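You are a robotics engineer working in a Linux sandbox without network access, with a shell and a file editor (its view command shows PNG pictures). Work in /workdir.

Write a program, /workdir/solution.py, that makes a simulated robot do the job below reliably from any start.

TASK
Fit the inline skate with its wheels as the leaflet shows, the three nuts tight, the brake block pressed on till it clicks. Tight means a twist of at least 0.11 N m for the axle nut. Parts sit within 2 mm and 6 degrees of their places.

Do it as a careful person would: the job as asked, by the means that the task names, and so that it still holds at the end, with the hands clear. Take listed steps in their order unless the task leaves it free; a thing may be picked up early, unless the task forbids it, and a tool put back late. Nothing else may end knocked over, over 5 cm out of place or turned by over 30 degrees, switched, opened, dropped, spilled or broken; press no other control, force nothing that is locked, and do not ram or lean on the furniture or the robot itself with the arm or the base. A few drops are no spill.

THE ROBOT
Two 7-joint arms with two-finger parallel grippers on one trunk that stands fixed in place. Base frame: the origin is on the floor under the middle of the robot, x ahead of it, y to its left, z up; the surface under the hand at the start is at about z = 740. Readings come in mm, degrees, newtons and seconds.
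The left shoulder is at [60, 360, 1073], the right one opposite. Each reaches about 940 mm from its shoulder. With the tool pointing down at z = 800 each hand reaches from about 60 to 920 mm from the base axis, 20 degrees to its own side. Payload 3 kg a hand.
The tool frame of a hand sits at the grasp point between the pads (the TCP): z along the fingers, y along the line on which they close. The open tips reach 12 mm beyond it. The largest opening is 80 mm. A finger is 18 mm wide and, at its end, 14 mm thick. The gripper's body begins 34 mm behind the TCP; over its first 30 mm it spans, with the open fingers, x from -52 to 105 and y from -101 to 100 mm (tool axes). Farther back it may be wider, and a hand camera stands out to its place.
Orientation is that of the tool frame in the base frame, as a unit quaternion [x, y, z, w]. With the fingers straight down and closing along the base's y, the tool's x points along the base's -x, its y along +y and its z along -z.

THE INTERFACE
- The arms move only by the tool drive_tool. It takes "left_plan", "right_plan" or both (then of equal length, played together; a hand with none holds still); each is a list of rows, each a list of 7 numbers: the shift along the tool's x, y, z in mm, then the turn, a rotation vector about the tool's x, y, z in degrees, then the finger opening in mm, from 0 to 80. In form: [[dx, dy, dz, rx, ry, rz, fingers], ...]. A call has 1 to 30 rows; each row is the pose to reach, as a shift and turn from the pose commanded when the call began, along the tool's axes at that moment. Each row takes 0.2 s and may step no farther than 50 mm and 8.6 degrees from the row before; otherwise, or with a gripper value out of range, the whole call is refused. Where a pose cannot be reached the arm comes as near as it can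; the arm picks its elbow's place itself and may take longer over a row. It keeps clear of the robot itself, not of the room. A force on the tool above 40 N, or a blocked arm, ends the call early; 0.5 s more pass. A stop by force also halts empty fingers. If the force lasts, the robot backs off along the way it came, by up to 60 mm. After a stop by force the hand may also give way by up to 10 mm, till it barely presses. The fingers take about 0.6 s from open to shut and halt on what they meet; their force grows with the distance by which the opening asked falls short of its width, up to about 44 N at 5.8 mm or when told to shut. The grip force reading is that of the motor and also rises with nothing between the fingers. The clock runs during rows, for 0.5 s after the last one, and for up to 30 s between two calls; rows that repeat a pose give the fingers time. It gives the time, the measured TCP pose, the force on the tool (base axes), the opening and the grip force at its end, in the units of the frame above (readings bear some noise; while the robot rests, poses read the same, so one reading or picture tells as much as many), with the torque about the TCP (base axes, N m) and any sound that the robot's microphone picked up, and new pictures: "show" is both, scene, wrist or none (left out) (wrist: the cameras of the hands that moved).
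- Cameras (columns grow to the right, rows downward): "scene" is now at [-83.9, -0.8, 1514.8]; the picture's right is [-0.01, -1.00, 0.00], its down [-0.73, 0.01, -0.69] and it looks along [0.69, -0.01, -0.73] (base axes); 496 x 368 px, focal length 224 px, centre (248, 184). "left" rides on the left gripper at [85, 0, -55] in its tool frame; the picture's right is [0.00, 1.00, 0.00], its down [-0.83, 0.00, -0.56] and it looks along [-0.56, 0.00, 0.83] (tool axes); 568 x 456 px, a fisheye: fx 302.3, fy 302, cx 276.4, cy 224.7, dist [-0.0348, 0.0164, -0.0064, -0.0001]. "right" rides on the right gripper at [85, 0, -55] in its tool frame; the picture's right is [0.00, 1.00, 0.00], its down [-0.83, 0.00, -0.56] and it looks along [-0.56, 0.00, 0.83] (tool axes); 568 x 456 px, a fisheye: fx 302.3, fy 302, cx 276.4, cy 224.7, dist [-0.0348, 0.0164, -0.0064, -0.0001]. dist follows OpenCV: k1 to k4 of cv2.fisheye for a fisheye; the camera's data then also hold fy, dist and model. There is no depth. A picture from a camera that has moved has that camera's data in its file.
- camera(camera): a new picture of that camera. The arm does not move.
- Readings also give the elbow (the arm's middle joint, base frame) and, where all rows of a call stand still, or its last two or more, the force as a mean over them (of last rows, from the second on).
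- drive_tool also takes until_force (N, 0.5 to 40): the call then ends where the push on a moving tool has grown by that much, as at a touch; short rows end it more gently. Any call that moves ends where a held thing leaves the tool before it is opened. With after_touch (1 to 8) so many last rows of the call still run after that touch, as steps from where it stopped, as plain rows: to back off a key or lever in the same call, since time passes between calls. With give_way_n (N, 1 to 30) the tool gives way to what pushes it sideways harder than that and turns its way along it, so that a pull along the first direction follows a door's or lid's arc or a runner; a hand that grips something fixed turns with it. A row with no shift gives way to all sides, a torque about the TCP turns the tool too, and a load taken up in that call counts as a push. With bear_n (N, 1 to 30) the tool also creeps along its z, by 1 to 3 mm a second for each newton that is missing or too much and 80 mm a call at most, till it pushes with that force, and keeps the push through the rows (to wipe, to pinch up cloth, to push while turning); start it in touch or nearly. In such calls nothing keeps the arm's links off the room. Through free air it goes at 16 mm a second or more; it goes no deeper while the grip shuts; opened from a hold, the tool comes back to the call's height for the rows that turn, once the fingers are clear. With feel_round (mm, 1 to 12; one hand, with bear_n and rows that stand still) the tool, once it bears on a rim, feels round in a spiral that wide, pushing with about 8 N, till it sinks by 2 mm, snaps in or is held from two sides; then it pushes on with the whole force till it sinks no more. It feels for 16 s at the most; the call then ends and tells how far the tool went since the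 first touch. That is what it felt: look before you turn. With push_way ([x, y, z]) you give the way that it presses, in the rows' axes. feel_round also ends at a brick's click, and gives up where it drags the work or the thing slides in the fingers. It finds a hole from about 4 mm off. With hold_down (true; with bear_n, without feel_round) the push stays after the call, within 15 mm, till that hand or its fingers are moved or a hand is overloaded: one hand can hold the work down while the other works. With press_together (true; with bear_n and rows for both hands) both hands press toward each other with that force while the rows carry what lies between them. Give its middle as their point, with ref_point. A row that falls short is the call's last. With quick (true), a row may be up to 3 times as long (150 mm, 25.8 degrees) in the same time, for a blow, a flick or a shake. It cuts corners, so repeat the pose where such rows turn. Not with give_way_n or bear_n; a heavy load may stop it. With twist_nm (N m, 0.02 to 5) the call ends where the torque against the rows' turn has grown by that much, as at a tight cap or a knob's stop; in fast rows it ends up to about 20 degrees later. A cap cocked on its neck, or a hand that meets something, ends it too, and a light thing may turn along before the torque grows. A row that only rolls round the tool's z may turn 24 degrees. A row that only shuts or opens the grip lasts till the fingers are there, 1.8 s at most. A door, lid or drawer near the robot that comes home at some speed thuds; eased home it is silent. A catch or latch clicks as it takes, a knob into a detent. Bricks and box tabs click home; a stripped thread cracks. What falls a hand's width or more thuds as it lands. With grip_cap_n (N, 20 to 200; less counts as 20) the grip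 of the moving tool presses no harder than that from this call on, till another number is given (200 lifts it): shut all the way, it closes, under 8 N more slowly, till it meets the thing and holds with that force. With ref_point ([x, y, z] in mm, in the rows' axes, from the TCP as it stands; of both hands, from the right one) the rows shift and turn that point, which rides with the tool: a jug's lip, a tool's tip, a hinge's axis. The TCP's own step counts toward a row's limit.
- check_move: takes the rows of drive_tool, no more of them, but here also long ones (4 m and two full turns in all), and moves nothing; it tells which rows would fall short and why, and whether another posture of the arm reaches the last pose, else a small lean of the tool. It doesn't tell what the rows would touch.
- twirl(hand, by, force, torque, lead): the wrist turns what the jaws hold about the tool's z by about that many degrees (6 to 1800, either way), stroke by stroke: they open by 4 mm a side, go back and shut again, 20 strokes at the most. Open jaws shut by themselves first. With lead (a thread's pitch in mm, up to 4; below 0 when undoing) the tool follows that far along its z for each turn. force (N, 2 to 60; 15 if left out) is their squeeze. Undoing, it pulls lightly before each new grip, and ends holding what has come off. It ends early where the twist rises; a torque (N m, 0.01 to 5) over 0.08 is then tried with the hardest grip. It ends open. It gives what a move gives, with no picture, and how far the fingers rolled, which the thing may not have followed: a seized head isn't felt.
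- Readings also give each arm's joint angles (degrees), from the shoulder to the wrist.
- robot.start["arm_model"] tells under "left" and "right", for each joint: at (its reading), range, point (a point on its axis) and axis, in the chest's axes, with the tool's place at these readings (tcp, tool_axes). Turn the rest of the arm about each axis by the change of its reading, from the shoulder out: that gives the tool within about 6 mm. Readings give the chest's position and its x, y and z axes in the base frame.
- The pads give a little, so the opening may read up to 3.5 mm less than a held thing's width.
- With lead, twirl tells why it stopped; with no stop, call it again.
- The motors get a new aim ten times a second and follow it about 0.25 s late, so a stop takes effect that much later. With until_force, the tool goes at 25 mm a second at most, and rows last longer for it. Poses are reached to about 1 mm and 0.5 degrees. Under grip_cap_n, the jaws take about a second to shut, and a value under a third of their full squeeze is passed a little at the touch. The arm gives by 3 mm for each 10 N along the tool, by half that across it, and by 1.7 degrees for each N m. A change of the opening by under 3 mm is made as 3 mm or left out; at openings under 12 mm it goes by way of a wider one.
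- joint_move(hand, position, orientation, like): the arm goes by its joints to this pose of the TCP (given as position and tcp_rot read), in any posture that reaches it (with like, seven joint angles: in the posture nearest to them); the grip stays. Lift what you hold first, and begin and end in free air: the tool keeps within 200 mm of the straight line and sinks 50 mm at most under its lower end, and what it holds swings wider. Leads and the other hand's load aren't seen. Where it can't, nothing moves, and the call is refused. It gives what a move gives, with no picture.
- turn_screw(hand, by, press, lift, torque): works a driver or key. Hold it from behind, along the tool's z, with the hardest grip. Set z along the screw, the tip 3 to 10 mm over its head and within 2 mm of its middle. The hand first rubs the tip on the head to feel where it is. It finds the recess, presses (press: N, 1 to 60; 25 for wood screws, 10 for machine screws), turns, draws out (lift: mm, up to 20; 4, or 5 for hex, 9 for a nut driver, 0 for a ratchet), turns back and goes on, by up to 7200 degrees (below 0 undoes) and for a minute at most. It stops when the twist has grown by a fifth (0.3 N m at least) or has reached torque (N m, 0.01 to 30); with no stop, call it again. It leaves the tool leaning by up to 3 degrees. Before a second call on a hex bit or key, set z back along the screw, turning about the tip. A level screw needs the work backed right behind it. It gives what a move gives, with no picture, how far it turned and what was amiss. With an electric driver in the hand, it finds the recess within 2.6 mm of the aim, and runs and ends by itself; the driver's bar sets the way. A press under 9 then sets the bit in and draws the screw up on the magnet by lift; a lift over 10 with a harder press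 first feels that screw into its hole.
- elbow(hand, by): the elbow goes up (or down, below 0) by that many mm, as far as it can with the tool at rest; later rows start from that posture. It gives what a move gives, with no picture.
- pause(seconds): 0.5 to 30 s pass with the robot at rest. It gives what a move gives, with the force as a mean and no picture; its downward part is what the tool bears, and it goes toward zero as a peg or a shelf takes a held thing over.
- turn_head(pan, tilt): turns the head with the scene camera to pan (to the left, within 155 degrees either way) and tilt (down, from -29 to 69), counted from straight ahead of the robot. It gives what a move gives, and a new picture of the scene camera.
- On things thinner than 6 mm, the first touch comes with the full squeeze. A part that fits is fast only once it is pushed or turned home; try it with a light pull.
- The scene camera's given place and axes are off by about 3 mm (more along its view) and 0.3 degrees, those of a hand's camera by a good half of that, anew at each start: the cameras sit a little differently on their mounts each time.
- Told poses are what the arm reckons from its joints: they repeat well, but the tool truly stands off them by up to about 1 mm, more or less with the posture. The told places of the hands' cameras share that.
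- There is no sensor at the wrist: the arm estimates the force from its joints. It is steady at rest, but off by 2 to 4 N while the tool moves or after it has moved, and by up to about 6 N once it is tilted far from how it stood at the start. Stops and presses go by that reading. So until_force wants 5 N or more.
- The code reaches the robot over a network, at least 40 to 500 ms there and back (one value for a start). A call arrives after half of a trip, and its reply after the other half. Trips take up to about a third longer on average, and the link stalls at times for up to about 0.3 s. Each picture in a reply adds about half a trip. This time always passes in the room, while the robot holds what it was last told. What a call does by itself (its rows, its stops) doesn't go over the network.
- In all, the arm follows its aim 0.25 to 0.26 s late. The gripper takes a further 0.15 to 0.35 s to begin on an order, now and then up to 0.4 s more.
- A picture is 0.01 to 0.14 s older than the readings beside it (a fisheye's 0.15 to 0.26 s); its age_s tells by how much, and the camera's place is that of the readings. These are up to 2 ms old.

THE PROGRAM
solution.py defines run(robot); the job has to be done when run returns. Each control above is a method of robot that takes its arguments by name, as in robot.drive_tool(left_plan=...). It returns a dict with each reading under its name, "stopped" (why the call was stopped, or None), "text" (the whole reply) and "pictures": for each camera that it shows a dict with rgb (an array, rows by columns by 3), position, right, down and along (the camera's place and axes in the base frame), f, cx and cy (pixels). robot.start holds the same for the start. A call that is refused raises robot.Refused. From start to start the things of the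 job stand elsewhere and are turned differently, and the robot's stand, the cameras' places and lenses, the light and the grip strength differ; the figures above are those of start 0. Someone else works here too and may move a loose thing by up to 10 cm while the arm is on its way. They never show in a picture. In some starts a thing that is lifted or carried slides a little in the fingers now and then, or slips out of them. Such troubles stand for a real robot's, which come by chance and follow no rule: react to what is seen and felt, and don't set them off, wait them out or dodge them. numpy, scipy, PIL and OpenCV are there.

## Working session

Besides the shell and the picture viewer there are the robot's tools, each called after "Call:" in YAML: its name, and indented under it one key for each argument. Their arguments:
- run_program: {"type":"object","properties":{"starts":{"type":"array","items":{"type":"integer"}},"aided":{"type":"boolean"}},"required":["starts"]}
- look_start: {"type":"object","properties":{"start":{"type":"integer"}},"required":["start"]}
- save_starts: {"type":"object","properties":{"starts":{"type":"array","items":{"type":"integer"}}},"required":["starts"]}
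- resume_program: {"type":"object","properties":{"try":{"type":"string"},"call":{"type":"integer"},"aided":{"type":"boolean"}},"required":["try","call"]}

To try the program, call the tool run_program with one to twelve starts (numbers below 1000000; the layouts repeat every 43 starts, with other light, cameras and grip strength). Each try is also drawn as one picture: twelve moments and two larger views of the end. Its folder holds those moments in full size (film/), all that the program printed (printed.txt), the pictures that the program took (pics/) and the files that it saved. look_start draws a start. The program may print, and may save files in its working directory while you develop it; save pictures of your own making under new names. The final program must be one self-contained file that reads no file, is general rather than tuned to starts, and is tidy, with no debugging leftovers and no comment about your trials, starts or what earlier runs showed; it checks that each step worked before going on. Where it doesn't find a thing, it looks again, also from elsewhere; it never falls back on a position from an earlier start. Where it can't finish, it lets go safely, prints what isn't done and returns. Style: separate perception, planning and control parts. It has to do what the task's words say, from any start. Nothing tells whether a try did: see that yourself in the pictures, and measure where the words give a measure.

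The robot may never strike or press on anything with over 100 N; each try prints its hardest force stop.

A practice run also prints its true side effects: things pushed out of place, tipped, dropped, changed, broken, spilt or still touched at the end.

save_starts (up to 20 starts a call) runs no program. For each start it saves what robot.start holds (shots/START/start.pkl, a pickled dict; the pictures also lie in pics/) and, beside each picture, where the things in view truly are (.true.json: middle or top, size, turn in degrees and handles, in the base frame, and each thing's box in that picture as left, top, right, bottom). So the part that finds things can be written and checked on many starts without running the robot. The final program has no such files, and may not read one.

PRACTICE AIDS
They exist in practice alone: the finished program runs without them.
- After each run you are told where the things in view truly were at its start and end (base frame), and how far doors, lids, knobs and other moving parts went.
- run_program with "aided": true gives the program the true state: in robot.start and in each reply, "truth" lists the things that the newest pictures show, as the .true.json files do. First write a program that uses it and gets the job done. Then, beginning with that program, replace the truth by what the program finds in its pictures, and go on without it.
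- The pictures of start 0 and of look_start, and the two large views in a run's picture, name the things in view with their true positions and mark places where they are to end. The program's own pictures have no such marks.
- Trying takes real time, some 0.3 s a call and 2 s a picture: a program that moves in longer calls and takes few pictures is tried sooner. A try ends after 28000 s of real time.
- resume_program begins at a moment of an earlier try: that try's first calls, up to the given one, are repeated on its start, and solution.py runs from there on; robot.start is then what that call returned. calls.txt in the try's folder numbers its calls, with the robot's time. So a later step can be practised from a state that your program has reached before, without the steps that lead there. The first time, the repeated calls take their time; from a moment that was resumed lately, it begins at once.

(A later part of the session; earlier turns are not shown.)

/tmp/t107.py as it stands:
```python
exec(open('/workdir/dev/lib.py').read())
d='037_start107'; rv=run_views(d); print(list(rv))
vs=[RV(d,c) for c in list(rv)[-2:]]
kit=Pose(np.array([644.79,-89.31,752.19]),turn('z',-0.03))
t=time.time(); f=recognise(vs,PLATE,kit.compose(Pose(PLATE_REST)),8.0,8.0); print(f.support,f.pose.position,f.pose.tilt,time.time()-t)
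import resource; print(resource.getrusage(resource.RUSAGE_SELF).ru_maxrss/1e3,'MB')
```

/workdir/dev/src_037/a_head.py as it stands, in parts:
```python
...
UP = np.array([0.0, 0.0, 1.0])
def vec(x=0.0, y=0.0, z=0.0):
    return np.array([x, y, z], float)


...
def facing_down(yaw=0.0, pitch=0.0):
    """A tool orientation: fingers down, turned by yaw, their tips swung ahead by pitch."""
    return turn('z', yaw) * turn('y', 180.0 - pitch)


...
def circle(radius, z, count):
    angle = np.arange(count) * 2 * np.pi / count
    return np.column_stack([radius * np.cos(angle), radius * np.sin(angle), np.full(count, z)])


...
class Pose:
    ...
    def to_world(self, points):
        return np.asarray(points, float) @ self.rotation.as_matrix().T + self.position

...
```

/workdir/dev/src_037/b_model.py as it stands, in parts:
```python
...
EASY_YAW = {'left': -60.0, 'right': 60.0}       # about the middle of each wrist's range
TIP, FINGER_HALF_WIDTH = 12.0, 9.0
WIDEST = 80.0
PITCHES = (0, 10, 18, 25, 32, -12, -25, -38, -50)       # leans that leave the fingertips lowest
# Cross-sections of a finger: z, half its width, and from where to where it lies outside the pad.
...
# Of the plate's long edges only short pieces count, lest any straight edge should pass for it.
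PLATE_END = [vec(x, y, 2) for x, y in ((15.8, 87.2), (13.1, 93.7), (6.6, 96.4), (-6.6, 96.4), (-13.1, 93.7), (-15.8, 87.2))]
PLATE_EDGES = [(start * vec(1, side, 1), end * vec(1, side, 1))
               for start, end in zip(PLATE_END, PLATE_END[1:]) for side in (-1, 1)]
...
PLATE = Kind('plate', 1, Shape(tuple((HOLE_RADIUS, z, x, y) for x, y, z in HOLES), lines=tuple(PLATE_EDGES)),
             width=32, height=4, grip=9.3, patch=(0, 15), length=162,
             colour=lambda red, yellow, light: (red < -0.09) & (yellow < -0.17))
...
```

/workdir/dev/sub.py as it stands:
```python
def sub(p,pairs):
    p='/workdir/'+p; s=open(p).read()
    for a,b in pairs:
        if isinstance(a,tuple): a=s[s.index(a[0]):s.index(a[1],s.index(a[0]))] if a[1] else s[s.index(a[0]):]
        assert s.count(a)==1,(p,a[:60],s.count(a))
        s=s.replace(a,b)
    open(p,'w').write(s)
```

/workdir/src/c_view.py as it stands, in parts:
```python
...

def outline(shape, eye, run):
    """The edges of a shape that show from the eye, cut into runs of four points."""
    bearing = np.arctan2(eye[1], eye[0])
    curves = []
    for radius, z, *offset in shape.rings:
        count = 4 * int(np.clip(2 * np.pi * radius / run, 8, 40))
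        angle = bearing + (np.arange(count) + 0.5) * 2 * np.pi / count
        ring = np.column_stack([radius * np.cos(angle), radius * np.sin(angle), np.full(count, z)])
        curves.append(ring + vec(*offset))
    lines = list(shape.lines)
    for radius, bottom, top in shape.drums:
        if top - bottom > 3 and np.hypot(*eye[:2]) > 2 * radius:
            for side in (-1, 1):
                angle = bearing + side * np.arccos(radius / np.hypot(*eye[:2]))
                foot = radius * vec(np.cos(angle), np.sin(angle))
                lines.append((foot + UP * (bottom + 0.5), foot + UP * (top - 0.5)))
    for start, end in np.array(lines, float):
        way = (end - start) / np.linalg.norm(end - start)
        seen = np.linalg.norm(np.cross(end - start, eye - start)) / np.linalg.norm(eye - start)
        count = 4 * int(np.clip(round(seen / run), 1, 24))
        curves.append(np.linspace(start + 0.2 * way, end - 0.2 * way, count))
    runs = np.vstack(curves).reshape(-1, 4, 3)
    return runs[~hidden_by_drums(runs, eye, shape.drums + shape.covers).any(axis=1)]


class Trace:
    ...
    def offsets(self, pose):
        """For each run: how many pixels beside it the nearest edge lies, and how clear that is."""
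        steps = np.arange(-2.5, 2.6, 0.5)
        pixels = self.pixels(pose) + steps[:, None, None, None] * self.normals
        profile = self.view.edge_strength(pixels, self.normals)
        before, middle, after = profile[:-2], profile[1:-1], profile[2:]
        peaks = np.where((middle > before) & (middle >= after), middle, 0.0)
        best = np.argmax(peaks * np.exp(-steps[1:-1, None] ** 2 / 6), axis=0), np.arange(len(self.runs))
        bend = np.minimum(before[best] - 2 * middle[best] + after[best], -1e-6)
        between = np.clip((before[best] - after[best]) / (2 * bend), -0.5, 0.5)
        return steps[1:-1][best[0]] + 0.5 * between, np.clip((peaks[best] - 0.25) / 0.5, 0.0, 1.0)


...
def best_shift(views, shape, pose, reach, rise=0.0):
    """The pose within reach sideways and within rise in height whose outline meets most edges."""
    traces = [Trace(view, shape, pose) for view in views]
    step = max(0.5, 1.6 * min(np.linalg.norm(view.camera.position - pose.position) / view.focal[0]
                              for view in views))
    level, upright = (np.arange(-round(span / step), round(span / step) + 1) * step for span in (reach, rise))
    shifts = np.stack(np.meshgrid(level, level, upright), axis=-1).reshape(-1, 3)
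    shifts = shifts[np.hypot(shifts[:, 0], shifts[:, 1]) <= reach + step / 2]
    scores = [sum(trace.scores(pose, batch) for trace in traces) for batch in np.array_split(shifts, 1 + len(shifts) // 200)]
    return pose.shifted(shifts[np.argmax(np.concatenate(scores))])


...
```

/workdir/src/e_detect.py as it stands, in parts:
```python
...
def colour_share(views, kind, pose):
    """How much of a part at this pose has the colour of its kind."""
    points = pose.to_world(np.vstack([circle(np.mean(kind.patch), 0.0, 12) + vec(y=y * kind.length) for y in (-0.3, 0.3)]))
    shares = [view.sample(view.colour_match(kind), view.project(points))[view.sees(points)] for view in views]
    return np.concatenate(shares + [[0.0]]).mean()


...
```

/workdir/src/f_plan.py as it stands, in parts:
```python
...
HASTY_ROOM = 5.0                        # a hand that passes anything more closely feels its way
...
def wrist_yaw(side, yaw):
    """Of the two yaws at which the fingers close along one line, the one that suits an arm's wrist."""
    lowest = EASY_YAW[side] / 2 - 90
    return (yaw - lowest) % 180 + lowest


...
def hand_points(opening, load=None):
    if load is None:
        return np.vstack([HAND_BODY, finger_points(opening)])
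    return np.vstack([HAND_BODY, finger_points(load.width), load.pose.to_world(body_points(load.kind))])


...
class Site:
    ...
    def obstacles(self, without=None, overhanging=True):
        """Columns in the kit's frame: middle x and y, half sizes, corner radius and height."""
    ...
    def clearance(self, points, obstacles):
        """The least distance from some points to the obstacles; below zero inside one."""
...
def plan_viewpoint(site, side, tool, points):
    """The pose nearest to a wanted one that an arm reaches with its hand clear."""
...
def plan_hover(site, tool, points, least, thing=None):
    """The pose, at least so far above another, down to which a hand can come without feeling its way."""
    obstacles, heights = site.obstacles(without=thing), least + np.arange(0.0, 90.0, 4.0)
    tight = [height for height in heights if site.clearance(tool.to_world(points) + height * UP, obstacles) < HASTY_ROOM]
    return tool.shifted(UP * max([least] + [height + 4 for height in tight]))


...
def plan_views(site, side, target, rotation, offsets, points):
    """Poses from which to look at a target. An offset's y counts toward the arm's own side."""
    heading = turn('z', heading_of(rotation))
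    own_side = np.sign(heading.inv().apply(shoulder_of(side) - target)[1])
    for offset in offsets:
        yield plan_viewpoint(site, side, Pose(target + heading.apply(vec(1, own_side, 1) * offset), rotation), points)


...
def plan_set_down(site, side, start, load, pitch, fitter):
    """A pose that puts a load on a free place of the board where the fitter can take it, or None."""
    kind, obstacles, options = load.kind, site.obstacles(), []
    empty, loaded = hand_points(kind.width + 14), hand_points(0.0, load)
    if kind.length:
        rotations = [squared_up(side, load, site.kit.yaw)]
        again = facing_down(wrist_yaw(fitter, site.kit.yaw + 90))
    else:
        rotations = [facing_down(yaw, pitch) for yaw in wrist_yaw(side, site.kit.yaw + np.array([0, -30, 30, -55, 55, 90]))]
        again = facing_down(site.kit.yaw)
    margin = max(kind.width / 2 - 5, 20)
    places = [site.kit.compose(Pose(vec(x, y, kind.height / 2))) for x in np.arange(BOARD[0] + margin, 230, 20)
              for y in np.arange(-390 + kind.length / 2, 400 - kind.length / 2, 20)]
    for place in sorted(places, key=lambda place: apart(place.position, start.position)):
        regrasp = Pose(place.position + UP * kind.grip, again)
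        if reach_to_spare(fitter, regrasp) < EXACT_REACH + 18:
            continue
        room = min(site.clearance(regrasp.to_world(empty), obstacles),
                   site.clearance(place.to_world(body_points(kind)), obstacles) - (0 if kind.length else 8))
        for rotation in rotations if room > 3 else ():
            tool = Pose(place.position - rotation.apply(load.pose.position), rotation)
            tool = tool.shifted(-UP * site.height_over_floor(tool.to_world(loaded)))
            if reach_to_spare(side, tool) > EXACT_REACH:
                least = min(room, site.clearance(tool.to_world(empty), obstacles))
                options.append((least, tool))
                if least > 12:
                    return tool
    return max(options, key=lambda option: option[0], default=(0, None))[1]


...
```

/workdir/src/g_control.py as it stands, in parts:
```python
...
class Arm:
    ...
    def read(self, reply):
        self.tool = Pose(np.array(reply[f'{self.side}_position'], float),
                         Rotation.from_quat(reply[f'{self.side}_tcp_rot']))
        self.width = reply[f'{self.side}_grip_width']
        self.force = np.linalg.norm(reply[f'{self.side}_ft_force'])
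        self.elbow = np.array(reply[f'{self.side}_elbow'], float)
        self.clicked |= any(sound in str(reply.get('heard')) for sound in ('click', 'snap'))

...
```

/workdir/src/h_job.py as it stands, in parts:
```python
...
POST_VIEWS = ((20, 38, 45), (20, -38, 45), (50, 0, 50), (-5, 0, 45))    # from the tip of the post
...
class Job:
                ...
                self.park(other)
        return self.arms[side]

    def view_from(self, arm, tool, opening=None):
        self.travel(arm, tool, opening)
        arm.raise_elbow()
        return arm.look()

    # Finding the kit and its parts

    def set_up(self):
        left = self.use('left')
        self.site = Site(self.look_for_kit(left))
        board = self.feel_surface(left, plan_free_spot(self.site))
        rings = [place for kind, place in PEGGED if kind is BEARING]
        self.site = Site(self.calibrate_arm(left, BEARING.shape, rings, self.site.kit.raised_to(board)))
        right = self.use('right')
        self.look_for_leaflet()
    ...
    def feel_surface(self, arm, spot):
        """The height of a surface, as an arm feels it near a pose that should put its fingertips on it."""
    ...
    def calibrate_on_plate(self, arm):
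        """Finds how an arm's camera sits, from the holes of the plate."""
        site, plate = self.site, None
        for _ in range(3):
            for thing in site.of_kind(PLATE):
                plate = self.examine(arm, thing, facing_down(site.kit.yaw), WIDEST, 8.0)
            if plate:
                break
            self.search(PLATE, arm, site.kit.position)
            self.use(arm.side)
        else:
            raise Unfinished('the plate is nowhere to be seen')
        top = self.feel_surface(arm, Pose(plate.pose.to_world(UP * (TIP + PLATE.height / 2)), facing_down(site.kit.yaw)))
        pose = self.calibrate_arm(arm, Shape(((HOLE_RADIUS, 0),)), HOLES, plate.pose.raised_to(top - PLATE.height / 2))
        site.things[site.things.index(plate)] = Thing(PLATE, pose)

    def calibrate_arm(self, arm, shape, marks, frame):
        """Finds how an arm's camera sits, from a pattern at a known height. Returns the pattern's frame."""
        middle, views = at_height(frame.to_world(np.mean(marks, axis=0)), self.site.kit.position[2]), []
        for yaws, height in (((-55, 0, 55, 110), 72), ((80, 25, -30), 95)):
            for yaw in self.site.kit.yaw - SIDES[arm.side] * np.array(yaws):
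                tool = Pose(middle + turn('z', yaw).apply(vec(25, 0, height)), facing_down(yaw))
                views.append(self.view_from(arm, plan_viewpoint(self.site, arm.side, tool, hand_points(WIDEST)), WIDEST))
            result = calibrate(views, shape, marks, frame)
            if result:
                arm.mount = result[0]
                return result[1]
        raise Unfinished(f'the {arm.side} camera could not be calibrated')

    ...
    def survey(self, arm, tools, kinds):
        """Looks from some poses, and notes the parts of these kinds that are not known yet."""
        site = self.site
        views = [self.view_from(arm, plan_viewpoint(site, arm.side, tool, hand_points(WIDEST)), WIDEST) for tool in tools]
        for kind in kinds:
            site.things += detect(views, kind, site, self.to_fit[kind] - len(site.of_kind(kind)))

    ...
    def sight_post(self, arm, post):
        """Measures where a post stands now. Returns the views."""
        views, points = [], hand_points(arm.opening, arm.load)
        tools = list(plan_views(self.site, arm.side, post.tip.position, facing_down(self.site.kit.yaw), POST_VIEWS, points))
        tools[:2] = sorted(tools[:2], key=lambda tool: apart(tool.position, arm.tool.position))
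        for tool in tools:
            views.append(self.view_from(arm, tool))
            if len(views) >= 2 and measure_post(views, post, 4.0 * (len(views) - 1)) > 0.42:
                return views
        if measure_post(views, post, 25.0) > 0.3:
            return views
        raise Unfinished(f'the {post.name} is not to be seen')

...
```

```bash
cd /workdir; cat > /tmp/e6.py <<'E'
exec(open('/workdir/dev/sub.py').read())
sub('src/a_head.py',[("TIP, FINGER_HALF_WIDTH = 12.0, 9.0\nWIDEST = 80.0\n","TIP, WIDEST = 12.0, 80.0                        # how far the fingers reach, and how far they open\n")])
sub('src/b_model.py',[("PLATE_END = [vec(x, y, 2) for x, y in ((15.8, 87.2), (13.1, 93.7), (6.6, 96.4), (-6.6, 96.4), (-13.1, 93.7), (-15.8, 87.2))]",
"PLATE_END = [vec(x, y, 2) for x, y in ((15.8, 87.2), (13.1, 93.7), (6.6, 96.4),\n                                       (-6.6, 96.4), (-13.1, 93.7), (-15.8, 87.2))]")])
sub('src/c_view.py',[
("""    scores = [sum(trace.scores(pose, batch) for trace in traces) for batch in np.array_split(shifts, 1 + len(shifts) // 200)]
""","""    batches = np.array_split(shifts, 1 + len(shifts) // 200)
    scores = [sum(trace.scores(pose, batch) for trace in traces) for batch in batches]
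"""),
("def outline(shape, eye, run):","def outline(shape, eye, run_length):"),
("2 * np.pi * radius / run, 8, 40","2 * np.pi * radius / run_length, 8, 40"),
("round(seen / run), 1, 24","round(seen / run_length), 1, 24"),
("        between = np.clip((before[best]","        fraction = np.clip((before[best]"),
("0.5 * between, np.clip","0.5 * fraction, np.clip"),
])
sub('src/e_detect.py',[
("""    points = pose.to_world(np.vstack([circle(np.mean(kind.patch), 0.0, 12) + vec(y=y * kind.length) for y in (-0.3, 0.3)]))
""","""    ring = circle(np.mean(kind.patch), 0.0, 12)
    points = pose.to_world(np.vstack([ring + vec(y=share * kind.length) for share in (-0.3, 0.3)]))
""")])
sub('src/f_plan.py',[
("""    obstacles, heights = site.obstacles(without=thing), least + np.arange(0.0, 90.0, 4.0)
    tight = [height for height in heights if site.clearance(tool.to_world(points) + height * UP, obstacles) < HASTY_ROOM]
""","""    obstacles, hand = site.obstacles(without=thing), tool.to_world(points)
    tight = [height for height in least + np.arange(0.0, 90.0, 4.0)
             if site.clearance(hand + height * UP, obstacles) < HASTY_ROOM]
"""),
("""        rotations = [facing_down(yaw, pitch) for yaw in wrist_yaw(side, site.kit.yaw + np.array([0, -30, 30, -55, 55, 90]))]
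""","""        rotations = [facing_down(wrist_yaw(side, site.kit.yaw + yaw), pitch) for yaw in (0, -30, 30, -55, 55, 90)]
""")])
sub('src/h_job.py',[
("""        top = self.feel_surface(arm, Pose(plate.pose.to_world(UP * (TIP + PLATE.height / 2)), facing_down(site.kit.yaw)))
""","""        on_top = Pose(plate.pose.to_world(UP * (TIP + PLATE.height / 2)), facing_down(site.kit.yaw))
        top = self.feel_surface(arm, on_top)
"""),
("""                views.append(self.view_from(arm, plan_viewpoint(self.site, arm.side, tool, hand_points(WIDEST)), WIDEST))
""","""                views.append(self.view_from_about(arm, tool))
"""),
("""        views = [self.view_from(arm, plan_viewpoint(site, arm.side, tool, hand_points(WIDEST)), WIDEST) for tool in tools]
""","""        views = [self.view_from_about(arm, tool) for tool in tools]
"""),
("""    # Finding the kit and its parts
""","""    def view_from_about(self, arm, tool):
        \"\"\"A view with the fingers wide open, from as near to a pose as the hand may go.\"\"\"
        return self.view_from(arm, plan_viewpoint(self.site, arm.side, tool, hand_points(WIDEST)), WIDEST)

    # Finding the kit and its parts
"""),
("""        views, points = [], hand_points(arm.opening, arm.load)
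        tools = list(plan_views(self.site, arm.side, post.tip.position, facing_down(self.site.kit.yaw), POST_VIEWS, points))
""","""        views, points, rotation = [], hand_points(arm.opening, arm.load), facing_down(self.site.kit.yaw)
        tools = list(plan_views(self.site, arm.side, post.tip.position, rotation, POST_VIEWS, points))
""")])
E
python3 /tmp/e6.py; dev/build.sh; python3 dev/lint.py; python3 /tmp/t107.py; python3 /tmp/t2.py | sed -n 2,4p; dev/build.sh trace; python3 -c "print([(s,s%43) for s in range(301,313)])"
```

```text
1821 /workdir/solution.py
long 197 124 PLATE_END = [vec(x, y, 2) for x, y in ((15.8, 87.2), (13.1, 93.7), (6.
long 481 125 scores = [sum(trace.scores(pose, batch) for trace in traces) for batch
long 583 123 points = pose.to_world(np.vstack([circle(np.mean(kind.patch), 0.0, 12)
long 935 121 tight = [height for height in heights if site.clearance(tool.to_world(
long 1106 124 rotations = [facing_down(yaw, pitch) for yaw in wrist_yaw(side, site.k
long 1475 121 top = self.feel_surface(arm, Pose(plate.pose.to_world(UP * (TIP + PLAT
long 1485 121 views.append(self.view_from(arm, plan_viewpoint(self.site, arm.side, t
long 1499 122 views = [self.view_from(arm, plan_viewpoint(site, arm.side, tool, hand
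long 1685 124 tools = list(plan_views(self.site, arm.side, post.tip.position, facing
unused name FINGER_HALF_WIDTH
shadow outline run
shadow offsets between
[3, 10, 12, 14, 16, 20, 22]
0.7523242572707073 [642.97 -91.92 763.97] 0.0 7.086230993270874
143.0 MB
  0 0 0 0 0s r [-1. 25. 21.] h90 t7 None c8 hover 12
  46 -7 0 0 6s l [50. 58. 18.] h0 t18 [ -6. 120.   0.] c320 
  54 -31 -5 0 4s r [ 49. -95.  18.] h0 t32 [-21. -77.   0.] c280 
1939 /workdir/solution.py
[(301, 0), (302, 1), (303, 2), (304, 3), (305, 4), (306, 5), (307, 6), (308, 7), (309, 8), (310, 9), (311, 10), (312, 11)]Traceback (most recent call last):
  File "/tmp/e6.py", line 2, in <module>
    sub('src/a_head.py',[("TIP, FINGER_HALF_WIDTH = 12.0, 9.0\nWIDEST = 80.0\n","TIP, WIDEST = 12.0, 80.0                        # how far the fingers reach, and how far they open\n")])
    ~~~^^^^^^^^^^^^^^^^^^^^^^^^^^^^^^^^^^^^^^^^^^^^^^^^^^^^^^^^^^^^^^^^^^^^^^^^^^^^^^^^^^^^^^^^^^^^^^^^^^^^^^^^^^^^^^^^^^^^^^^^^^^^^^^^^^^^^^^^^^^^^^^^^^^^^^^^^^^^^^^^^^^^^^^^^^^^^^^^^^
  File "<string>", line 5, in sub
AssertionError: ('/workdir/src/a_head.py', 'TIP, FINGER_HALF_WIDTH = 12.0, 9.0\nWIDEST = 80.0\n', 0)
```

```bash
cd /workdir; sed -i "s#sub('src/a_head.py'#sub('src/b_model.py'#" /tmp/e6.py; python3 /tmp/e6.py; dev/build.sh; python3 dev/lint.py; python3 /tmp/t107.py; python3 /tmp/t2.py | sed -n 2,4p; dev/build.sh trace
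```

```text
1829 /workdir/solution.py
[3, 10, 12, 14, 16, 20, 22]
0.7523242572707073 [642.97 -91.92 763.97] 0.0 6.995457649230957
143.36 MB
  0 0 0 0 0s r [-1. 25. 21.] h90 t7 None c8 hover 12
  46 -7 0 0 6s l [50. 58. 18.] h0 t18 [ -6. 120.   0.] c320 
  54 -31 -5 0 4s r [ 49. -95.  18.] h0 t32 [-21. -77.   0.] c280 
1947 /workdir/solution.py
```

Call:
run_program:
  starts: [301,302,303,304,305,306,307,308,309,310,311,312]

```text
start 301: the program ran to its end; ended at 1639 s after 717 calls; force stops 0; side effects: none; picture: runs/039_start301/film.png
truly, at the start (base frame, mm): wheel bearing middle [495.0, 225.0, 763.0], turned -90.0 degrees; wheel bearing middle [555.0, 225.0, 763.0], turned -90.0 degrees; bearing spacer middle [615.0, 225.0, 765.0], turned -90.0 degrees; skate wheel middle [726.0, -209.0, 764.0], turned 179.0 degrees; axle washer middle [675.0, 225.0, 765.0], turned -90.0 degrees; wheel bearing middle [495.0, 290.0, 763.0], turned -90.0 degrees; wheel bearing middle [555.0, 290.0, 763.0], turned -90.0 degrees; bearing spacer middle [615.0, 290.0, 765.0], turned -90.0 degrees; skate wheel middle [725.0, -290.0, 764.0], turned -90.0 degrees; axle washer middle [675.0, 290.0, 765.0], turned -90.0 degrees; wheel bearing middle [495.0, 355.0, 763.0], turned -90.0 degrees; wheel bearing middle [555.0, 355.0, 763.0], turned -90.0 degrees; bearing spacer middle [615.0, 355.0, 765.0], turned -90.0 degrees; skate wheel middle [610.0, -358.0, 764.0], turned -125.0 degrees; axle washer middle [675.0, 355.0, 765.0], turned -90.0 degrees; frame plate middle [495.0, 10.0, 764.0], turned -90.0 degrees
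truly, at the end (base frame, mm): skate wheel middle [596.0, 79.0, 802.0], turned -166.0 degrees; axle washer middle [597.0, 79.0, 820.0], turned -47.0 degrees; skate wheel middle [596.0, -81.0, 802.0], turned -68.0 degrees; axle washer middle [596.0, -1.0, 820.0], turned -92.0 degrees; skate wheel middle [596.0, -1.0, 802.0], turned -127.0 degrees; axle washer middle [595.0, -80.0, 820.0], turned -116.0 degrees; frame plate middle [597.0, -1.0, 817.0], turned -90.0 degrees; axle nut middle [596.0, -1.0, 829.0], turned -98.0 degrees; axle nut middle [597.0, 79.0, 829.0], turned 18.0 degrees; axle nut middle [596.0, -81.0, 829.0], turned 64.0 degrees; brake block middle [592.0, 137.0, 803.0], turned -36.0 degrees; blue football shirt middle [816.0, 550.0, 782.0], its own corners (two of the hem, then the upper outer ends) [[752.0, 557.0, 746.0], [831.0, 574.0, 745.0], [844.0, 476.0, 770.0], [761.0, 601.0, 745.0]], the middle of its top edge [909.0, 490.0, 746.0], 15% lying open
The skate is fitted.
calls 717 robot time 1638.8 real min 67.5

start 302: the program ran to its end; ended at 1601 s after 835 calls; force stops 0; side effects: none; picture: runs/039_start302/film.png
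truly, at the start (base frame, mm): wheel bearing middle [495.0, 225.0, 763.0], turned -90.0 degrees; wheel bearing middle [555.0, 225.0, 763.0], turned -90.0 degrees; bearing spacer middle [615.0, 225.0, 765.0], turned -90.0 degrees; skate wheel middle [459.0, -184.0, 764.0], turned 155.0 degrees; axle washer middle [675.0, 225.0, 765.0], turned -90.0 degrees; wheel bearing middle [495.0, 290.0, 763.0], turned -90.0 degrees; wheel bearing middle [555.0, 290.0, 763.0], turned -90.0 degrees; bearing spacer middle [615.0, 290.0, 765.0], turned -90.0 degrees; skate wheel middle [588.0, -302.0, 764.0], turned 110.0 degrees; axle washer middle [675.0, 290.0, 765.0], turned -90.0 degrees; wheel bearing middle [495.0, 355.0, 763.0], turned -90.0 degrees; wheel bearing middle [555.0, 355.0, 763.0], turned -90.0 degrees; bearing spacer middle [615.0, 355.0, 765.0], turned -90.0 degrees; skate wheel middle [548.0, -389.0, 764.0], turned 10.0 degrees; axle washer middle [675.0, 355.0, 765.0], turned -90.0 degrees; frame plate middle [495.0, 10.0, 764.0], turned -90.0 degrees
truly, at the end (base frame, mm): skate wheel middle [596.0, -1.0, 802.0], turned 153.0 degrees; axle washer middle [597.0, 79.0, 820.0], turned -68.0 degrees; skate wheel middle [597.0, 79.0, 802.0], turned 94.0 degrees; axle washer middle [597.0, -1.0, 820.0], turned -90.0 degrees; skate wheel middle [596.0, -81.0, 802.0], turned 8.0 degrees; axle washer middle [596.0, -81.0, 819.0], turned -113.0 degrees; frame plate middle [597.0, -1.0, 817.0], turned -90.0 degrees; axle nut middle [597.0, 79.0, 829.0], turned 143.0 degrees; axle nut middle [596.0, -1.0, 829.0], turned 81.0 degrees; axle nut middle [596.0, -81.0, 829.0], turned -91.0 degrees; brake block middle [592.0, 137.0, 803.0], turned 179.0 degrees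; blue football shirt middle [816.0, 550.0, 782.0], its own corners (two of the hem, then the upper outer ends) [[752.0, 558.0, 746.0], [831.0, 575.0, 745.0], [844.0, 477.0, 770.0], [760.0, 601.0, 745.0]], the middle of its top edge [908.0, 490.0, 746.0], 15% lying open
Trying again, as the wheel slipped out of the right hand
Trying again, as the washer slipped out of the left hand
The skate is fitted.
calls 835 robot time 1601.2 real min 65.4

start 303: the program ran to its end; ended at 1526 s after 775 calls; force stops 0; side effects: none; picture: runs/039_start303/film.png
truly, at the start (base frame, mm): wheel bearing middle [545.0, 75.0, 763.0], turned -90.0 degrees; wheel bearing middle [605.0, 75.0, 763.0], turned -90.0 degrees; bearing spacer middle [665.0, 75.0, 765.0], turned -90.0 degrees; skate wheel middle [687.0, -328.0, 764.0], turned 50.0 degrees; axle washer middle [725.0, 75.0, 765.0], turned -90.0 degrees; wheel bearing middle [545.0, 140.0, 763.0], turned -90.0 degrees; wheel bearing middle [605.0, 140.0, 763.0], turned -90.0 degrees; bearing spacer middle [665.0, 140.0, 765.0], turned -90.0 degrees; skate wheel middle [728.0, -432.0, 764.0], turned 12.0 degrees; axle washer middle [725.0, 140.0, 765.0], turned -90.0 degrees; wheel bearing middle [545.0, 205.0, 763.0], turned -90.0 degrees; wheel bearing middle [605.0, 205.0, 763.0], turned -90.0 degrees; bearing spacer middle [665.0, 205.0, 765.0], turned -90.0 degrees; skate wheel middle [787.0, -537.0, 764.0], turned -28.0 degrees; axle washer middle [725.0, 205.0, 765.0], turned -90.0 degrees; frame plate middle [545.0, -140.0, 764.0], turned -90.0 degrees
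truly, at the end (base frame, mm): skate wheel middle [646.0, -73.0, 802.0], turned -39.0 degrees; axle washer middle [647.0, -73.0, 819.0], turned -134.0 degrees; skate wheel middle [646.0, -153.0, 802.0], turned 9.0 degrees; axle washer middle [647.0, -152.0, 819.0], turned -88.0 degrees; skate wheel middle [646.0, -232.0, 802.0], turned -28.0 degrees; frame plate middle [647.0, -153.0, 816.0], turned -90.0 degrees; axle nut middle [646.0, -232.0, 829.0], turned -172.0 degrees; axle nut middle [647.0, -72.0, 829.0], turned 108.0 degrees; axle nut middle [646.0, -152.0, 829.0], turned 143.0 degrees; brake block middle [642.0, -14.0, 803.0], turned 75.0 degrees
The skate is fitted.
calls 775 robot time 1525.6 real min 66.9

start 304: the program ran to its end; ended at 1577 s after 869 calls; force stops 0; side effects: none; picture: runs/039_start304/film.png
truly, at the start (base frame, mm): wheel bearing middle [595.0, 175.0, 763.0], turned -90.0 degrees; wheel bearing middle [655.0, 175.0, 763.0], turned -90.0 degrees; bearing spacer middle [715.0, 175.0, 765.0], turned -90.0 degrees; skate wheel middle [700.0, -247.0, 764.0], turned 16.0 degrees; axle washer middle [775.0, 175.0, 765.0], turned -90.0 degrees; wheel bearing middle [595.0, 240.0, 763.0], turned -90.0 degrees; wheel bearing middle [655.0, 240.0, 763.0], turned -90.0 degrees; bearing spacer middle [715.0, 240.0, 765.0], turned -90.0 degrees; skate wheel middle [792.0, -422.0, 764.0], turned -117.0 degrees; axle washer middle [775.0, 240.0, 765.0], turned -90.0 degrees; wheel bearing middle [595.0, 305.0, 763.0], turned -90.0 degrees; wheel bearing middle [655.0, 305.0, 763.0], turned -90.0 degrees; bearing spacer middle [715.0, 305.0, 765.0], turned -90.0 degrees; skate wheel middle [681.0, -393.0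, 764.0], turned -3.0 degrees; axle washer middle [775.0, 305.0, 765.0], turned -90.0 degrees; frame plate middle [595.0, -40.0, 764.0], turned -90.0 degrees
truly, at the end (base frame, mm): skate wheel middle [696.0, 27.0, 802.0], turned -39.0 degrees; axle washer middle [696.0, 28.0, 819.0], turned -113.0 degrees; skate wheel middle [696.0, -132.0, 802.0], turned -117.0 degrees; axle washer middle [696.0, -53.0, 820.0], turned -89.0 degrees; skate wheel middle [696.0, -53.0, 802.0], turned -4.0 degrees; axle washer middle [696.0, -133.0, 820.0], turned -113.0 degrees; frame plate middle [696.0, -52.0, 817.0], turned -90.0 degrees; axle nut middle [696.0, -52.0, 829.0], turned 77.0 degrees; axle nut middle [696.0, -132.0, 829.0], turned 136.0 degrees; axle nut middle [696.0, 28.0, 829.0], turned -111.0 degrees; brake block middle [692.0, 86.0, 803.0], turned -74.0 degrees
Trying again, as the wheel slipped out of the right hand
The skate is fitted.
calls 869 robot time 1577.2 real min 63.3

start 305: the program ran to its end; ended at 1433 s after 731 calls; force stops 0; side effects: none; picture: runs/039_start305/film.png
truly, at the start (base frame, mm): wheel bearing middle [495.0, 175.0, 763.0], turned -90.0 degrees; wheel bearing middle [555.0, 175.0, 763.0], turned -90.0 degrees; bearing spacer middle [615.0, 175.0, 765.0], turned -90.0 degrees; skate wheel middle [441.0, -298.0, 760.0], turned -16.0 degrees; axle washer middle [675.0, 175.0, 765.0], turned -90.0 degrees; wheel bearing middle [495.0, 240.0, 763.0], turned -90.0 degrees; wheel bearing middle [555.0, 240.0, 763.0], turned -90.0 degrees; bearing spacer middle [615.0, 240.0, 765.0], turned -90.0 degrees; skate wheel middle [750.0, -275.0, 764.0], turned 36.0 degrees; axle washer middle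 [675.0, 240.0, 765.0], turned -90.0 degrees; wheel bearing middle [495.0, 305.0, 763.0], turned -90.0 degrees; wheel bearing middle [555.0, 305.0, 763.0], turned -90.0 degrees; bearing spacer middle [615.0, 305.0, 765.0], turned -90.0 degrees; skate wheel middle [717.0, -393.0, 764.0], turned 65.0 degrees; axle washer middle [675.0, 305.0, 765.0], turned -90.0 degrees; frame plate middle [495.0, -40.0, 764.0], turned -90.0 degrees
truly, at the end (base frame, mm): skate wheel middle [596.0, 29.0, 802.0], turned -14.0 degrees; axle washer middle [597.0, 29.0, 820.0], turned -135.0 degrees; skate wheel middle [596.0, -131.0, 802.0], turned 37.0 degrees; axle washer middle [596.0, -51.0, 820.0], turned -90.0 degrees; skate wheel middle [596.0, -51.0, 802.0], turned 63.0 degrees; axle washer middle [596.0, -131.0, 819.0], turned -117.0 degrees; frame plate middle [596.0, -52.0, 817.0], turned -90.0 degrees; axle nut middle [596.0, -51.0, 829.0], turned -108.0 degrees; axle nut middle [596.0, -131.0, 829.0], turned 169.0 degrees; axle nut middle [597.0, 29.0, 829.0], turned 92.0 degrees; brake block middle [592.0, 87.0, 803.0], turned -113.0 degrees; blue football shirt middle [816.0, 500.0, 782.0], its own corners (two of the hem, then the upper outer ends) [[752.0, 508.0, 746.0], [831.0, 525.0, 745.0], [844.0, 427.0, 770.0], [761.0, 551.0, 745.0]], the middle of its top edge [908.0, 440.0, 746.0], 15% lying open
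The skate is fitted.
calls 731 robot time 1433.0 real min 63.9

start 306: the program ran to its end; ended at 1716 s after 890 calls; force stops 0; side effects: none; picture: runs/039_start306/film.png
truly, at the start (base frame, mm): wheel bearing middle [595.0, 225.0, 763.0], turned -90.0 degrees; wheel bearing middle [655.0, 225.0, 763.0], turned -90.0 degrees; bearing spacer middle [715.0, 225.0, 765.0], turned -90.0 degrees; skate wheel middle [556.0, -231.0, 764.0], turned 90.0 degrees; axle washer middle [775.0, 225.0, 765.0], turned -90.0 degrees; wheel bearing middle [595.0, 290.0, 763.0], turned -90.0 degrees; wheel bearing middle [655.0, 290.0, 763.0], turned -90.0 degrees; bearing spacer middle [715.0, 290.0, 765.0], turned -90.0 degrees; skate wheel middle [802.0, -300.0, 764.0], turned -112.0 degrees; axle washer middle [775.0, 290.0, 765.0], turned -90.0 degrees; wheel bearing middle [595.0, 355.0, 763.0], turned -90.0 degrees; wheel bearing middle [655.0, 355.0, 763.0], turned -90.0 degrees; bearing spacer middle [715.0, 355.0, 765.0], turned -90.0 degrees; skate wheel middle [704.0, -394.0, 764.0], turned -175.0 degrees; axle washer middle [775.0, 355.0, 765.0], turned -90.0 degrees; frame plate middle [595.0, 10.0, 764.0], turned -90.0 degrees
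truly, at the end (base frame, mm): skate wheel middle [696.0, 76.0, 802.0], turned 20.0 degrees; axle washer middle [696.0, 77.0, 819.0], turned 159.0 degrees; skate wheel middle [696.0, -3.0, 802.0], turned -112.0 degrees; axle washer middle [696.0, -3.0, 819.0], turned -88.0 degrees; skate wheel middle [696.0, -83.0, 802.0], turned 170.0 degrees; frame plate middle [697.0, -4.0, 816.0], turned -90.0 degrees; axle nut middle [697.0, 77.0, 829.0], turned 108.0 degrees; axle nut middle [696.0, -83.0, 829.0], turned -54.0 degrees; axle nut middle [696.0, -3.0, 829.0], turned 45.0 degrees; brake block middle [692.0, 135.0, 803.0], turned 168.0 degrees
Trying again, as the bearing slipped out of the left hand
Trying again, as the wheel slipped out of the right hand
Trying again, as the wheel slipped out of the right hand
Trying again, as the wheel slipped out of the right hand
Trying again, as the washer slipped out of the left hand
The skate is fitted.
calls 890 robot time 1715.7 real min 74.3

start 307: the program ran to its end; ended at 1357 s after 741 calls; force stops 0; side effects: none; picture: runs/039_start307/film.png
truly, at the start (base frame, mm): wheel bearing middle [545.0, 225.0, 763.0], turned -90.0 degrees; wheel bearing middle [605.0, 225.0, 763.0], turned -90.0 degrees; bearing spacer middle [665.0, 225.0, 765.0], turned -90.0 degrees; skate wheel middle [765.0, -178.0, 764.0], turned 107.0 degrees; axle washer middle [725.0, 225.0, 765.0], turned -90.0 degrees; wheel bearing middle [545.0, 290.0, 763.0], turned -90.0 degrees; wheel bearing middle [605.0, 290.0, 763.0], turned -90.0 degrees; bearing spacer middle [665.0, 290.0, 765.0], turned -90.0 degrees; skate wheel middle [785.0, -316.0, 764.0], turned 165.0 degrees; axle washer middle [725.0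, 290.0, 765.0], turned -90.0 degrees; wheel bearing middle [545.0, 355.0, 763.0], turned -90.0 degrees; wheel bearing middle [605.0, 355.0, 763.0], turned -90.0 degrees; bearing spacer middle [665.0, 355.0, 765.0], turned -90.0 degrees; skate wheel middle [681.0, -308.0, 764.0], turned 135.0 degrees; axle washer middle [725.0, 355.0, 765.0], turned -90.0 degrees; frame plate middle [545.0, 10.0, 764.0], turned -90.0 degrees
truly, at the end (base frame, mm): skate wheel middle [647.0, 77.0, 802.0], turned 34.0 degrees; axle washer middle [647.0, 78.0, 819.0], turned -136.0 degrees; skate wheel middle [646.0, -82.0, 802.0], turned 166.0 degrees; axle washer middle [646.0, -2.0, 819.0], turned -90.0 degrees; skate wheel middle [646.0, -2.0, 802.0], turned 135.0 degrees; axle washer middle [646.0, -82.0, 819.0], turned -105.0 degrees; frame plate middle [647.0, -3.0, 816.0], turned -90.0 degrees; axle nut middle [647.0, -2.0, 829.0], turned 146.0 degrees; axle nut middle [646.0, -82.0, 829.0], turned -127.0 degrees; axle nut middle [647.0, 78.0, 829.0], turned 73.0 degrees; brake block middle [643.0, 136.0, 803.0], turned 149.0 degrees
The skate is fitted.
calls 741 robot time 1357.2 real min 59.6

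start 308: the program ran to its end; ended at 1945 s after 1010 calls; force stops 0; side effects: none; picture: runs/039_start308/film.png
truly, at the start (base frame, mm): wheel bearing middle [645.0, 175.0, 763.0], turned -90.0 degrees; wheel bearing middle [705.0, 175.0, 763.0], turned -90.0 degrees; bearing spacer middle [765.0, 175.0, 765.0], turned -90.0 degrees; skate wheel middle [771.0, -254.0, 764.0], turned 29.0 degrees; axle washer middle [825.0, 175.0, 765.0], turned -90.0 degrees; wheel bearing middle [645.0, 240.0, 763.0], turned -90.0 degrees; wheel bearing middle [705.0, 240.0, 763.0], turned -90.0 degrees; bearing spacer middle [765.0, 240.0, 765.0], turned -90.0 degrees; skate wheel middle [818.0, -345.0, 764.0], turned -85.0 degrees; axle washer middle [825.0, 240.0, 765.0], turned -90.0 degrees; wheel bearing middle [645.0, 305.0, 763.0], turned -90.0 degrees; wheel bearing middle [705.0, 305.0, 763.0], turned -90.0 degrees; bearing spacer middle [765.0, 305.0, 765.0], turned -90.0 degrees; skate wheel middle [805.0, -435.0, 764.0], turned -90.0 degrees; axle washer middle [825.0, 305.0, 765.0], turned -90.0 degrees; frame plate middle [645.0, -40.0, 764.0], turned -90.0 degrees
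truly, at the end (base frame, mm): skate wheel middle [747.0, -49.0, 804.0], turned 16.0 degrees; axle washer middle [748.0, 30.0, 822.0], turned -45.0 degrees; skate wheel middle [748.0, 30.0, 805.0], turned -81.0 degrees; axle washer middle [748.0, -49.0, 821.0], turned -89.0 degrees; skate wheel middle [746.0, -129.0, 803.0], turned -105.0 degrees; axle washer middle [747.0, -129.0, 820.0], turned -56.0 degrees; frame plate middle [748.0, -49.0, 818.0], turned -90.0 degrees; axle nut middle [748.0, 30.0, 832.0], turned 172.0 degrees; axle nut middle [747.0, -50.0, 831.0], turned 106.0 degrees; axle nut middle [747.0, -130.0, 830.0], turned -141.0 degrees; brake block middle [744.0, 89.0, 807.0], turned 108.0 degrees
Trying again, as the brake block is not to be felt on the brake stud
The skate is fitted.
calls 1010 robot time 1944.9 real min 77.0

start 309: the program ran to its end; ended at 1558 s after 773 calls; force stops 1, the hardest at 40 N; side effects: none; picture: runs/039_start309/film.png
truly, at the start (base frame, mm): wheel bearing middle [495.0, 125.0, 763.0], turned -90.0 degrees; wheel bearing middle [555.0, 125.0, 763.0], turned -90.0 degrees; bearing spacer middle [615.0, 125.0, 765.0], turned -90.0 degrees; skate wheel middle [775.0, -303.0, 764.0], turned -20.0 degrees; axle washer middle [675.0, 125.0, 765.0], turned -90.0 degrees; wheel bearing middle [495.0, 190.0, 763.0], turned -90.0 degrees; wheel bearing middle [555.0, 190.0, 763.0], turned -90.0 degrees; bearing spacer middle [615.0, 190.0, 765.0], turned -90.0 degrees; skate wheel middle [682.0, -370.0, 764.0], turned 16.0 degrees; axle washer middle [675.0, 190.0, 765.0], turned -90.0 degrees; wheel bearing middle [495.0, 255.0, 763.0], turned -90.0 degrees; wheel bearing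 middle [555.0, 255.0, 763.0], turned -90.0 degrees; bearing spacer middle [615.0, 255.0, 765.0], turned -90.0 degrees; skate wheel middle [526.0, -487.0, 764.0], turned 67.0 degrees; axle washer middle [675.0, 255.0, 765.0], turned -90.0 degrees; frame plate middle [495.0, -90.0, 764.0], turned -90.0 degrees
truly, at the end (base frame, mm): skate wheel middle [596.0, -182.0, 802.0], turned -20.0 degrees; axle washer middle [597.0, -22.0, 819.0], turned -135.0 degrees; skate wheel middle [596.0, -102.0, 802.0], turned 9.0 degrees; axle washer middle [596.0, -102.0, 820.0], turned -113.0 degrees; skate wheel middle [596.0, -22.0, 802.0], turned 81.0 degrees; axle washer middle [596.0, -182.0, 820.0], turned -68.0 degrees; frame plate middle [597.0, -102.0, 816.0], turned -90.0 degrees; axle nut middle [597.0, -21.0, 829.0], turned 97.0 degrees; axle nut middle [597.0, -101.0, 829.0], turned -39.0 degrees; axle nut middle [596.0, -181.0, 829.0], turned 82.0 degrees; brake block middle [593.0, 37.0, 803.0], turned -61.0 degrees; blue football shirt middle [816.0, 450.0, 782.0], its own corners (two of the hem, then the upper outer ends) [[752.0, 457.0, 746.0], [831.0, 474.0, 745.0], [844.0, 376.0, 770.0], [761.0, 501.0, 745.0]], the middle of its top edge [909.0, 390.0, 746.0], 15% lying open
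Trying again, as the right arm was stopped: stopped in row 2 (right hand): the force on the tool passed its limit at 40 N (the readings are from after the stop)
Trying again, as the brake block slipped out of the right hand
The skate is fitted.
calls 773 robot time 1558.3 real min 66.4

start 310: the program ran to its end; ended at 1545 s after 726 calls; force stops 0; side effects: none; picture: runs/039_start310/film.png
truly, at the start (base frame, mm): wheel bearing middle [495.0, 225.0, 763.0], turned -90.0 degrees; wheel bearing middle [555.0, 225.0, 763.0], turned -90.0 degrees; bearing spacer middle [615.0, 225.0, 765.0], turned -90.0 degrees; skate wheel middle [610.0, -178.0, 764.0], turned -177.0 degrees; axle washer middle [675.0, 225.0, 765.0], turned -90.0 degrees; wheel bearing middle [495.0, 290.0, 763.0], turned -90.0 degrees; wheel bearing middle [555.0, 290.0, 763.0], turned -90.0 degrees; bearing spacer middle [615.0, 290.0, 765.0], turned -90.0 degrees; skate wheel middle [539.0, -379.0, 764.0], turned -8.0 degrees; axle washer middle [675.0, 290.0, 765.0], turned -90.0 degrees; wheel bearing middle [495.0, 355.0, 763.0], turned -90.0 degrees; wheel bearing middle [555.0, 355.0, 763.0], turned -90.0 degrees; bearing spacer middle [615.0, 355.0, 765.0], turned -90.0 degrees; skate wheel middle [615.0, -281.0, 764.0], turned -57.0 degrees; axle washer middle [675.0, 355.0, 765.0], turned -90.0 degrees; frame plate middle [495.0, 10.0, 764.0], turned -90.0 degrees
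truly, at the end (base frame, mm): skate wheel middle [597.0, 80.0, 802.0], turned 108.0 degrees; axle washer middle [597.0, 80.0, 819.0], turned -135.0 degrees; skate wheel middle [597.0, 0.0, 802.0], turned -11.0 degrees; axle washer middle [596.0, 0.0, 819.0], turned -90.0 degrees; skate wheel middle [596.0, -80.0, 802.0], turned -58.0 degrees; axle washer middle [596.0, -80.0, 819.0], turned -111.0 degrees; frame plate middle [597.0, -1.0, 816.0], turned -90.0 degrees; axle nut middle [597.0, 80.0, 829.0], turned -12.0 degrees; axle nut middle [596.0, -80.0, 829.0], turned -62.0 degrees; axle nut middle [597.0, 0.0, 829.0], turned -38.0 degrees; brake block middle [593.0, 138.0, 803.0], turned 118.0 degrees; blue football shirt middle [816.0, 550.0, 782.0], its own corners (two of the hem, then the upper outer ends) [[752.0, 558.0, 746.0], [831.0, 575.0, 745.0], [844.0, 477.0, 770.0], [760.0, 601.0, 745.0]], the middle of its top edge [908.0, 490.0, 746.0], 15% lying open
Trying again, as the wheel slipped out of the right hand
The skate is fitted.
calls 726 robot time 1545.2 real min 62.6

start 311: the program ran to its end; ended at 1515 s after 780 calls; force stops 0; side effects: none; picture: runs/039_start311/film.png
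truly, at the start (base frame, mm): wheel bearing middle [595.0, 125.0, 763.0], turned -90.0 degrees; wheel bearing middle [655.0, 125.0, 763.0], turned -90.0 degrees; bearing spacer middle [715.0, 125.0, 765.0], turned -90.0 degrees; skate wheel middle [874.0, -294.0, 764.0], turned 25.0 degrees; axle washer middle [775.0, 125.0, 765.0], turned -90.0 degrees; wheel bearing middle [595.0, 190.0, 763.0], turned -90.0 degrees; wheel bearing middle [655.0, 190.0, 763.0], turned -90.0 degrees; bearing spacer middle [715.0, 190.0, 765.0], turned -90.0 degrees; skate wheel middle [843.0, -424.0, 764.0], turned -140.0 degrees; axle washer middle [775.0, 190.0, 765.0], turned -90.0 degrees; wheel bearing middle [595.0, 255.0, 763.0], turned -90.0 degrees; wheel bearing middle [655.0, 255.0, 763.0], turned -90.0 degrees; bearing spacer middle [715.0, 255.0, 765.0], turned -90.0 degrees; skate wheel middle [690.0, -436.0, 764.0], turned -82.0 degrees; axle washer middle [775.0, 255.0, 765.0], turned -90.0 degrees; frame plate middle [595.0, -90.0, 764.0], turned -90.0 degrees
truly, at the end (base frame, mm): skate wheel middle [691.0, -11.0, 806.0], turned -6.0 degrees; axle washer middle [691.0, -10.0, 823.0], turned -136.0 degrees; skate wheel middle [696.0, -171.0, 807.0], turned -138.0 degrees; skate wheel middle [694.0, -91.0, 807.0], turned -78.0 degrees; frame plate middle [694.0, -91.0, 821.0], turned -88.0 degrees; axle nut middle [694.0, -91.0, 833.0], turned -165.0 degrees; axle nut middle [691.0, -11.0, 833.0], turned -104.0 degrees; axle nut middle [697.0, -171.0, 834.0], turned -178.0 degrees; brake block middle [684.0, 47.0, 807.0], turned 70.0 degrees
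The skate is fitted.
calls 780 robot time 1514.7 real min 64.3

start 312: the program ran to its end; ended at 1311 s after 709 calls; force stops 0; side effects: none; picture: runs/039_start312/film.png
truly, at the start (base frame, mm): wheel bearing middle [495.0, 125.0, 763.0], turned -90.0 degrees; wheel bearing middle [555.0, 125.0, 763.0], turned -90.0 degrees; bearing spacer middle [615.0, 125.0, 765.0], turned -90.0 degrees; skate wheel middle [778.0, -300.0, 764.0], turned 170.0 degrees; axle washer middle [675.0, 125.0, 765.0], turned -90.0 degrees; wheel bearing middle [495.0, 190.0, 763.0], turned -90.0 degrees; wheel bearing middle [555.0, 190.0, 763.0], turned -90.0 degrees; bearing spacer middle [615.0, 190.0, 765.0], turned -90.0 degrees; skate wheel middle [568.0, -337.0, 764.0], turned -11.0 degrees; axle washer middle [675.0, 190.0, 765.0], turned -90.0 degrees; wheel bearing middle [495.0, 255.0, 763.0], turned -90.0 degrees; wheel bearing middle [555.0, 255.0, 763.0], turned -90.0 degrees; bearing spacer middle [615.0, 255.0, 765.0], turned -90.0 degrees; skate wheel middle [593.0, -486.0, 764.0], turned -144.0 degrees; axle washer middle [675.0, 255.0, 765.0], turned -90.0 degrees; frame plate middle [495.0, -90.0, 764.0], turned -90.0 degrees
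truly, at the end (base frame, mm): skate wheel middle [596.0, -23.0, 802.0], turned 170.0 degrees; axle washer middle [597.0, -23.0, 820.0], turned -136.0 degrees; skate wheel middle [596.0, -103.0, 802.0], turned -10.0 degrees; axle washer middle [597.0, -103.0, 820.0], turned -89.0 degrees; skate wheel middle [596.0, -183.0, 802.0], turned -144.0 degrees; axle washer middle [596.0, -183.0, 819.0], turned -113.0 degrees; frame plate middle [597.0, -103.0, 817.0], turned -90.0 degrees; axle nut middle [597.0, -22.0, 829.0], turned -61.0 degrees; axle nut middle [597.0, -102.0, 829.0], turned 131.0 degrees; axle nut middle [596.0, -182.0, 829.0], turned 0.0 degrees; brake block middle [593.0, 36.0, 803.0], turned 153.0 degrees; blue football shirt middle [816.0, 450.0, 782.0], its own corners (two of the hem, then the upper outer ends) [[752.0, 458.0, 746.0], [831.0, 475.0, 745.0], [844.0, 377.0, 770.0], [761.0, 501.0, 745.0]], the middle of its top edge [908.0, 390.0, 746.0], 15% lying open
The skate is fitted.
calls 709 robot time 1310.6 real min 59.8
```

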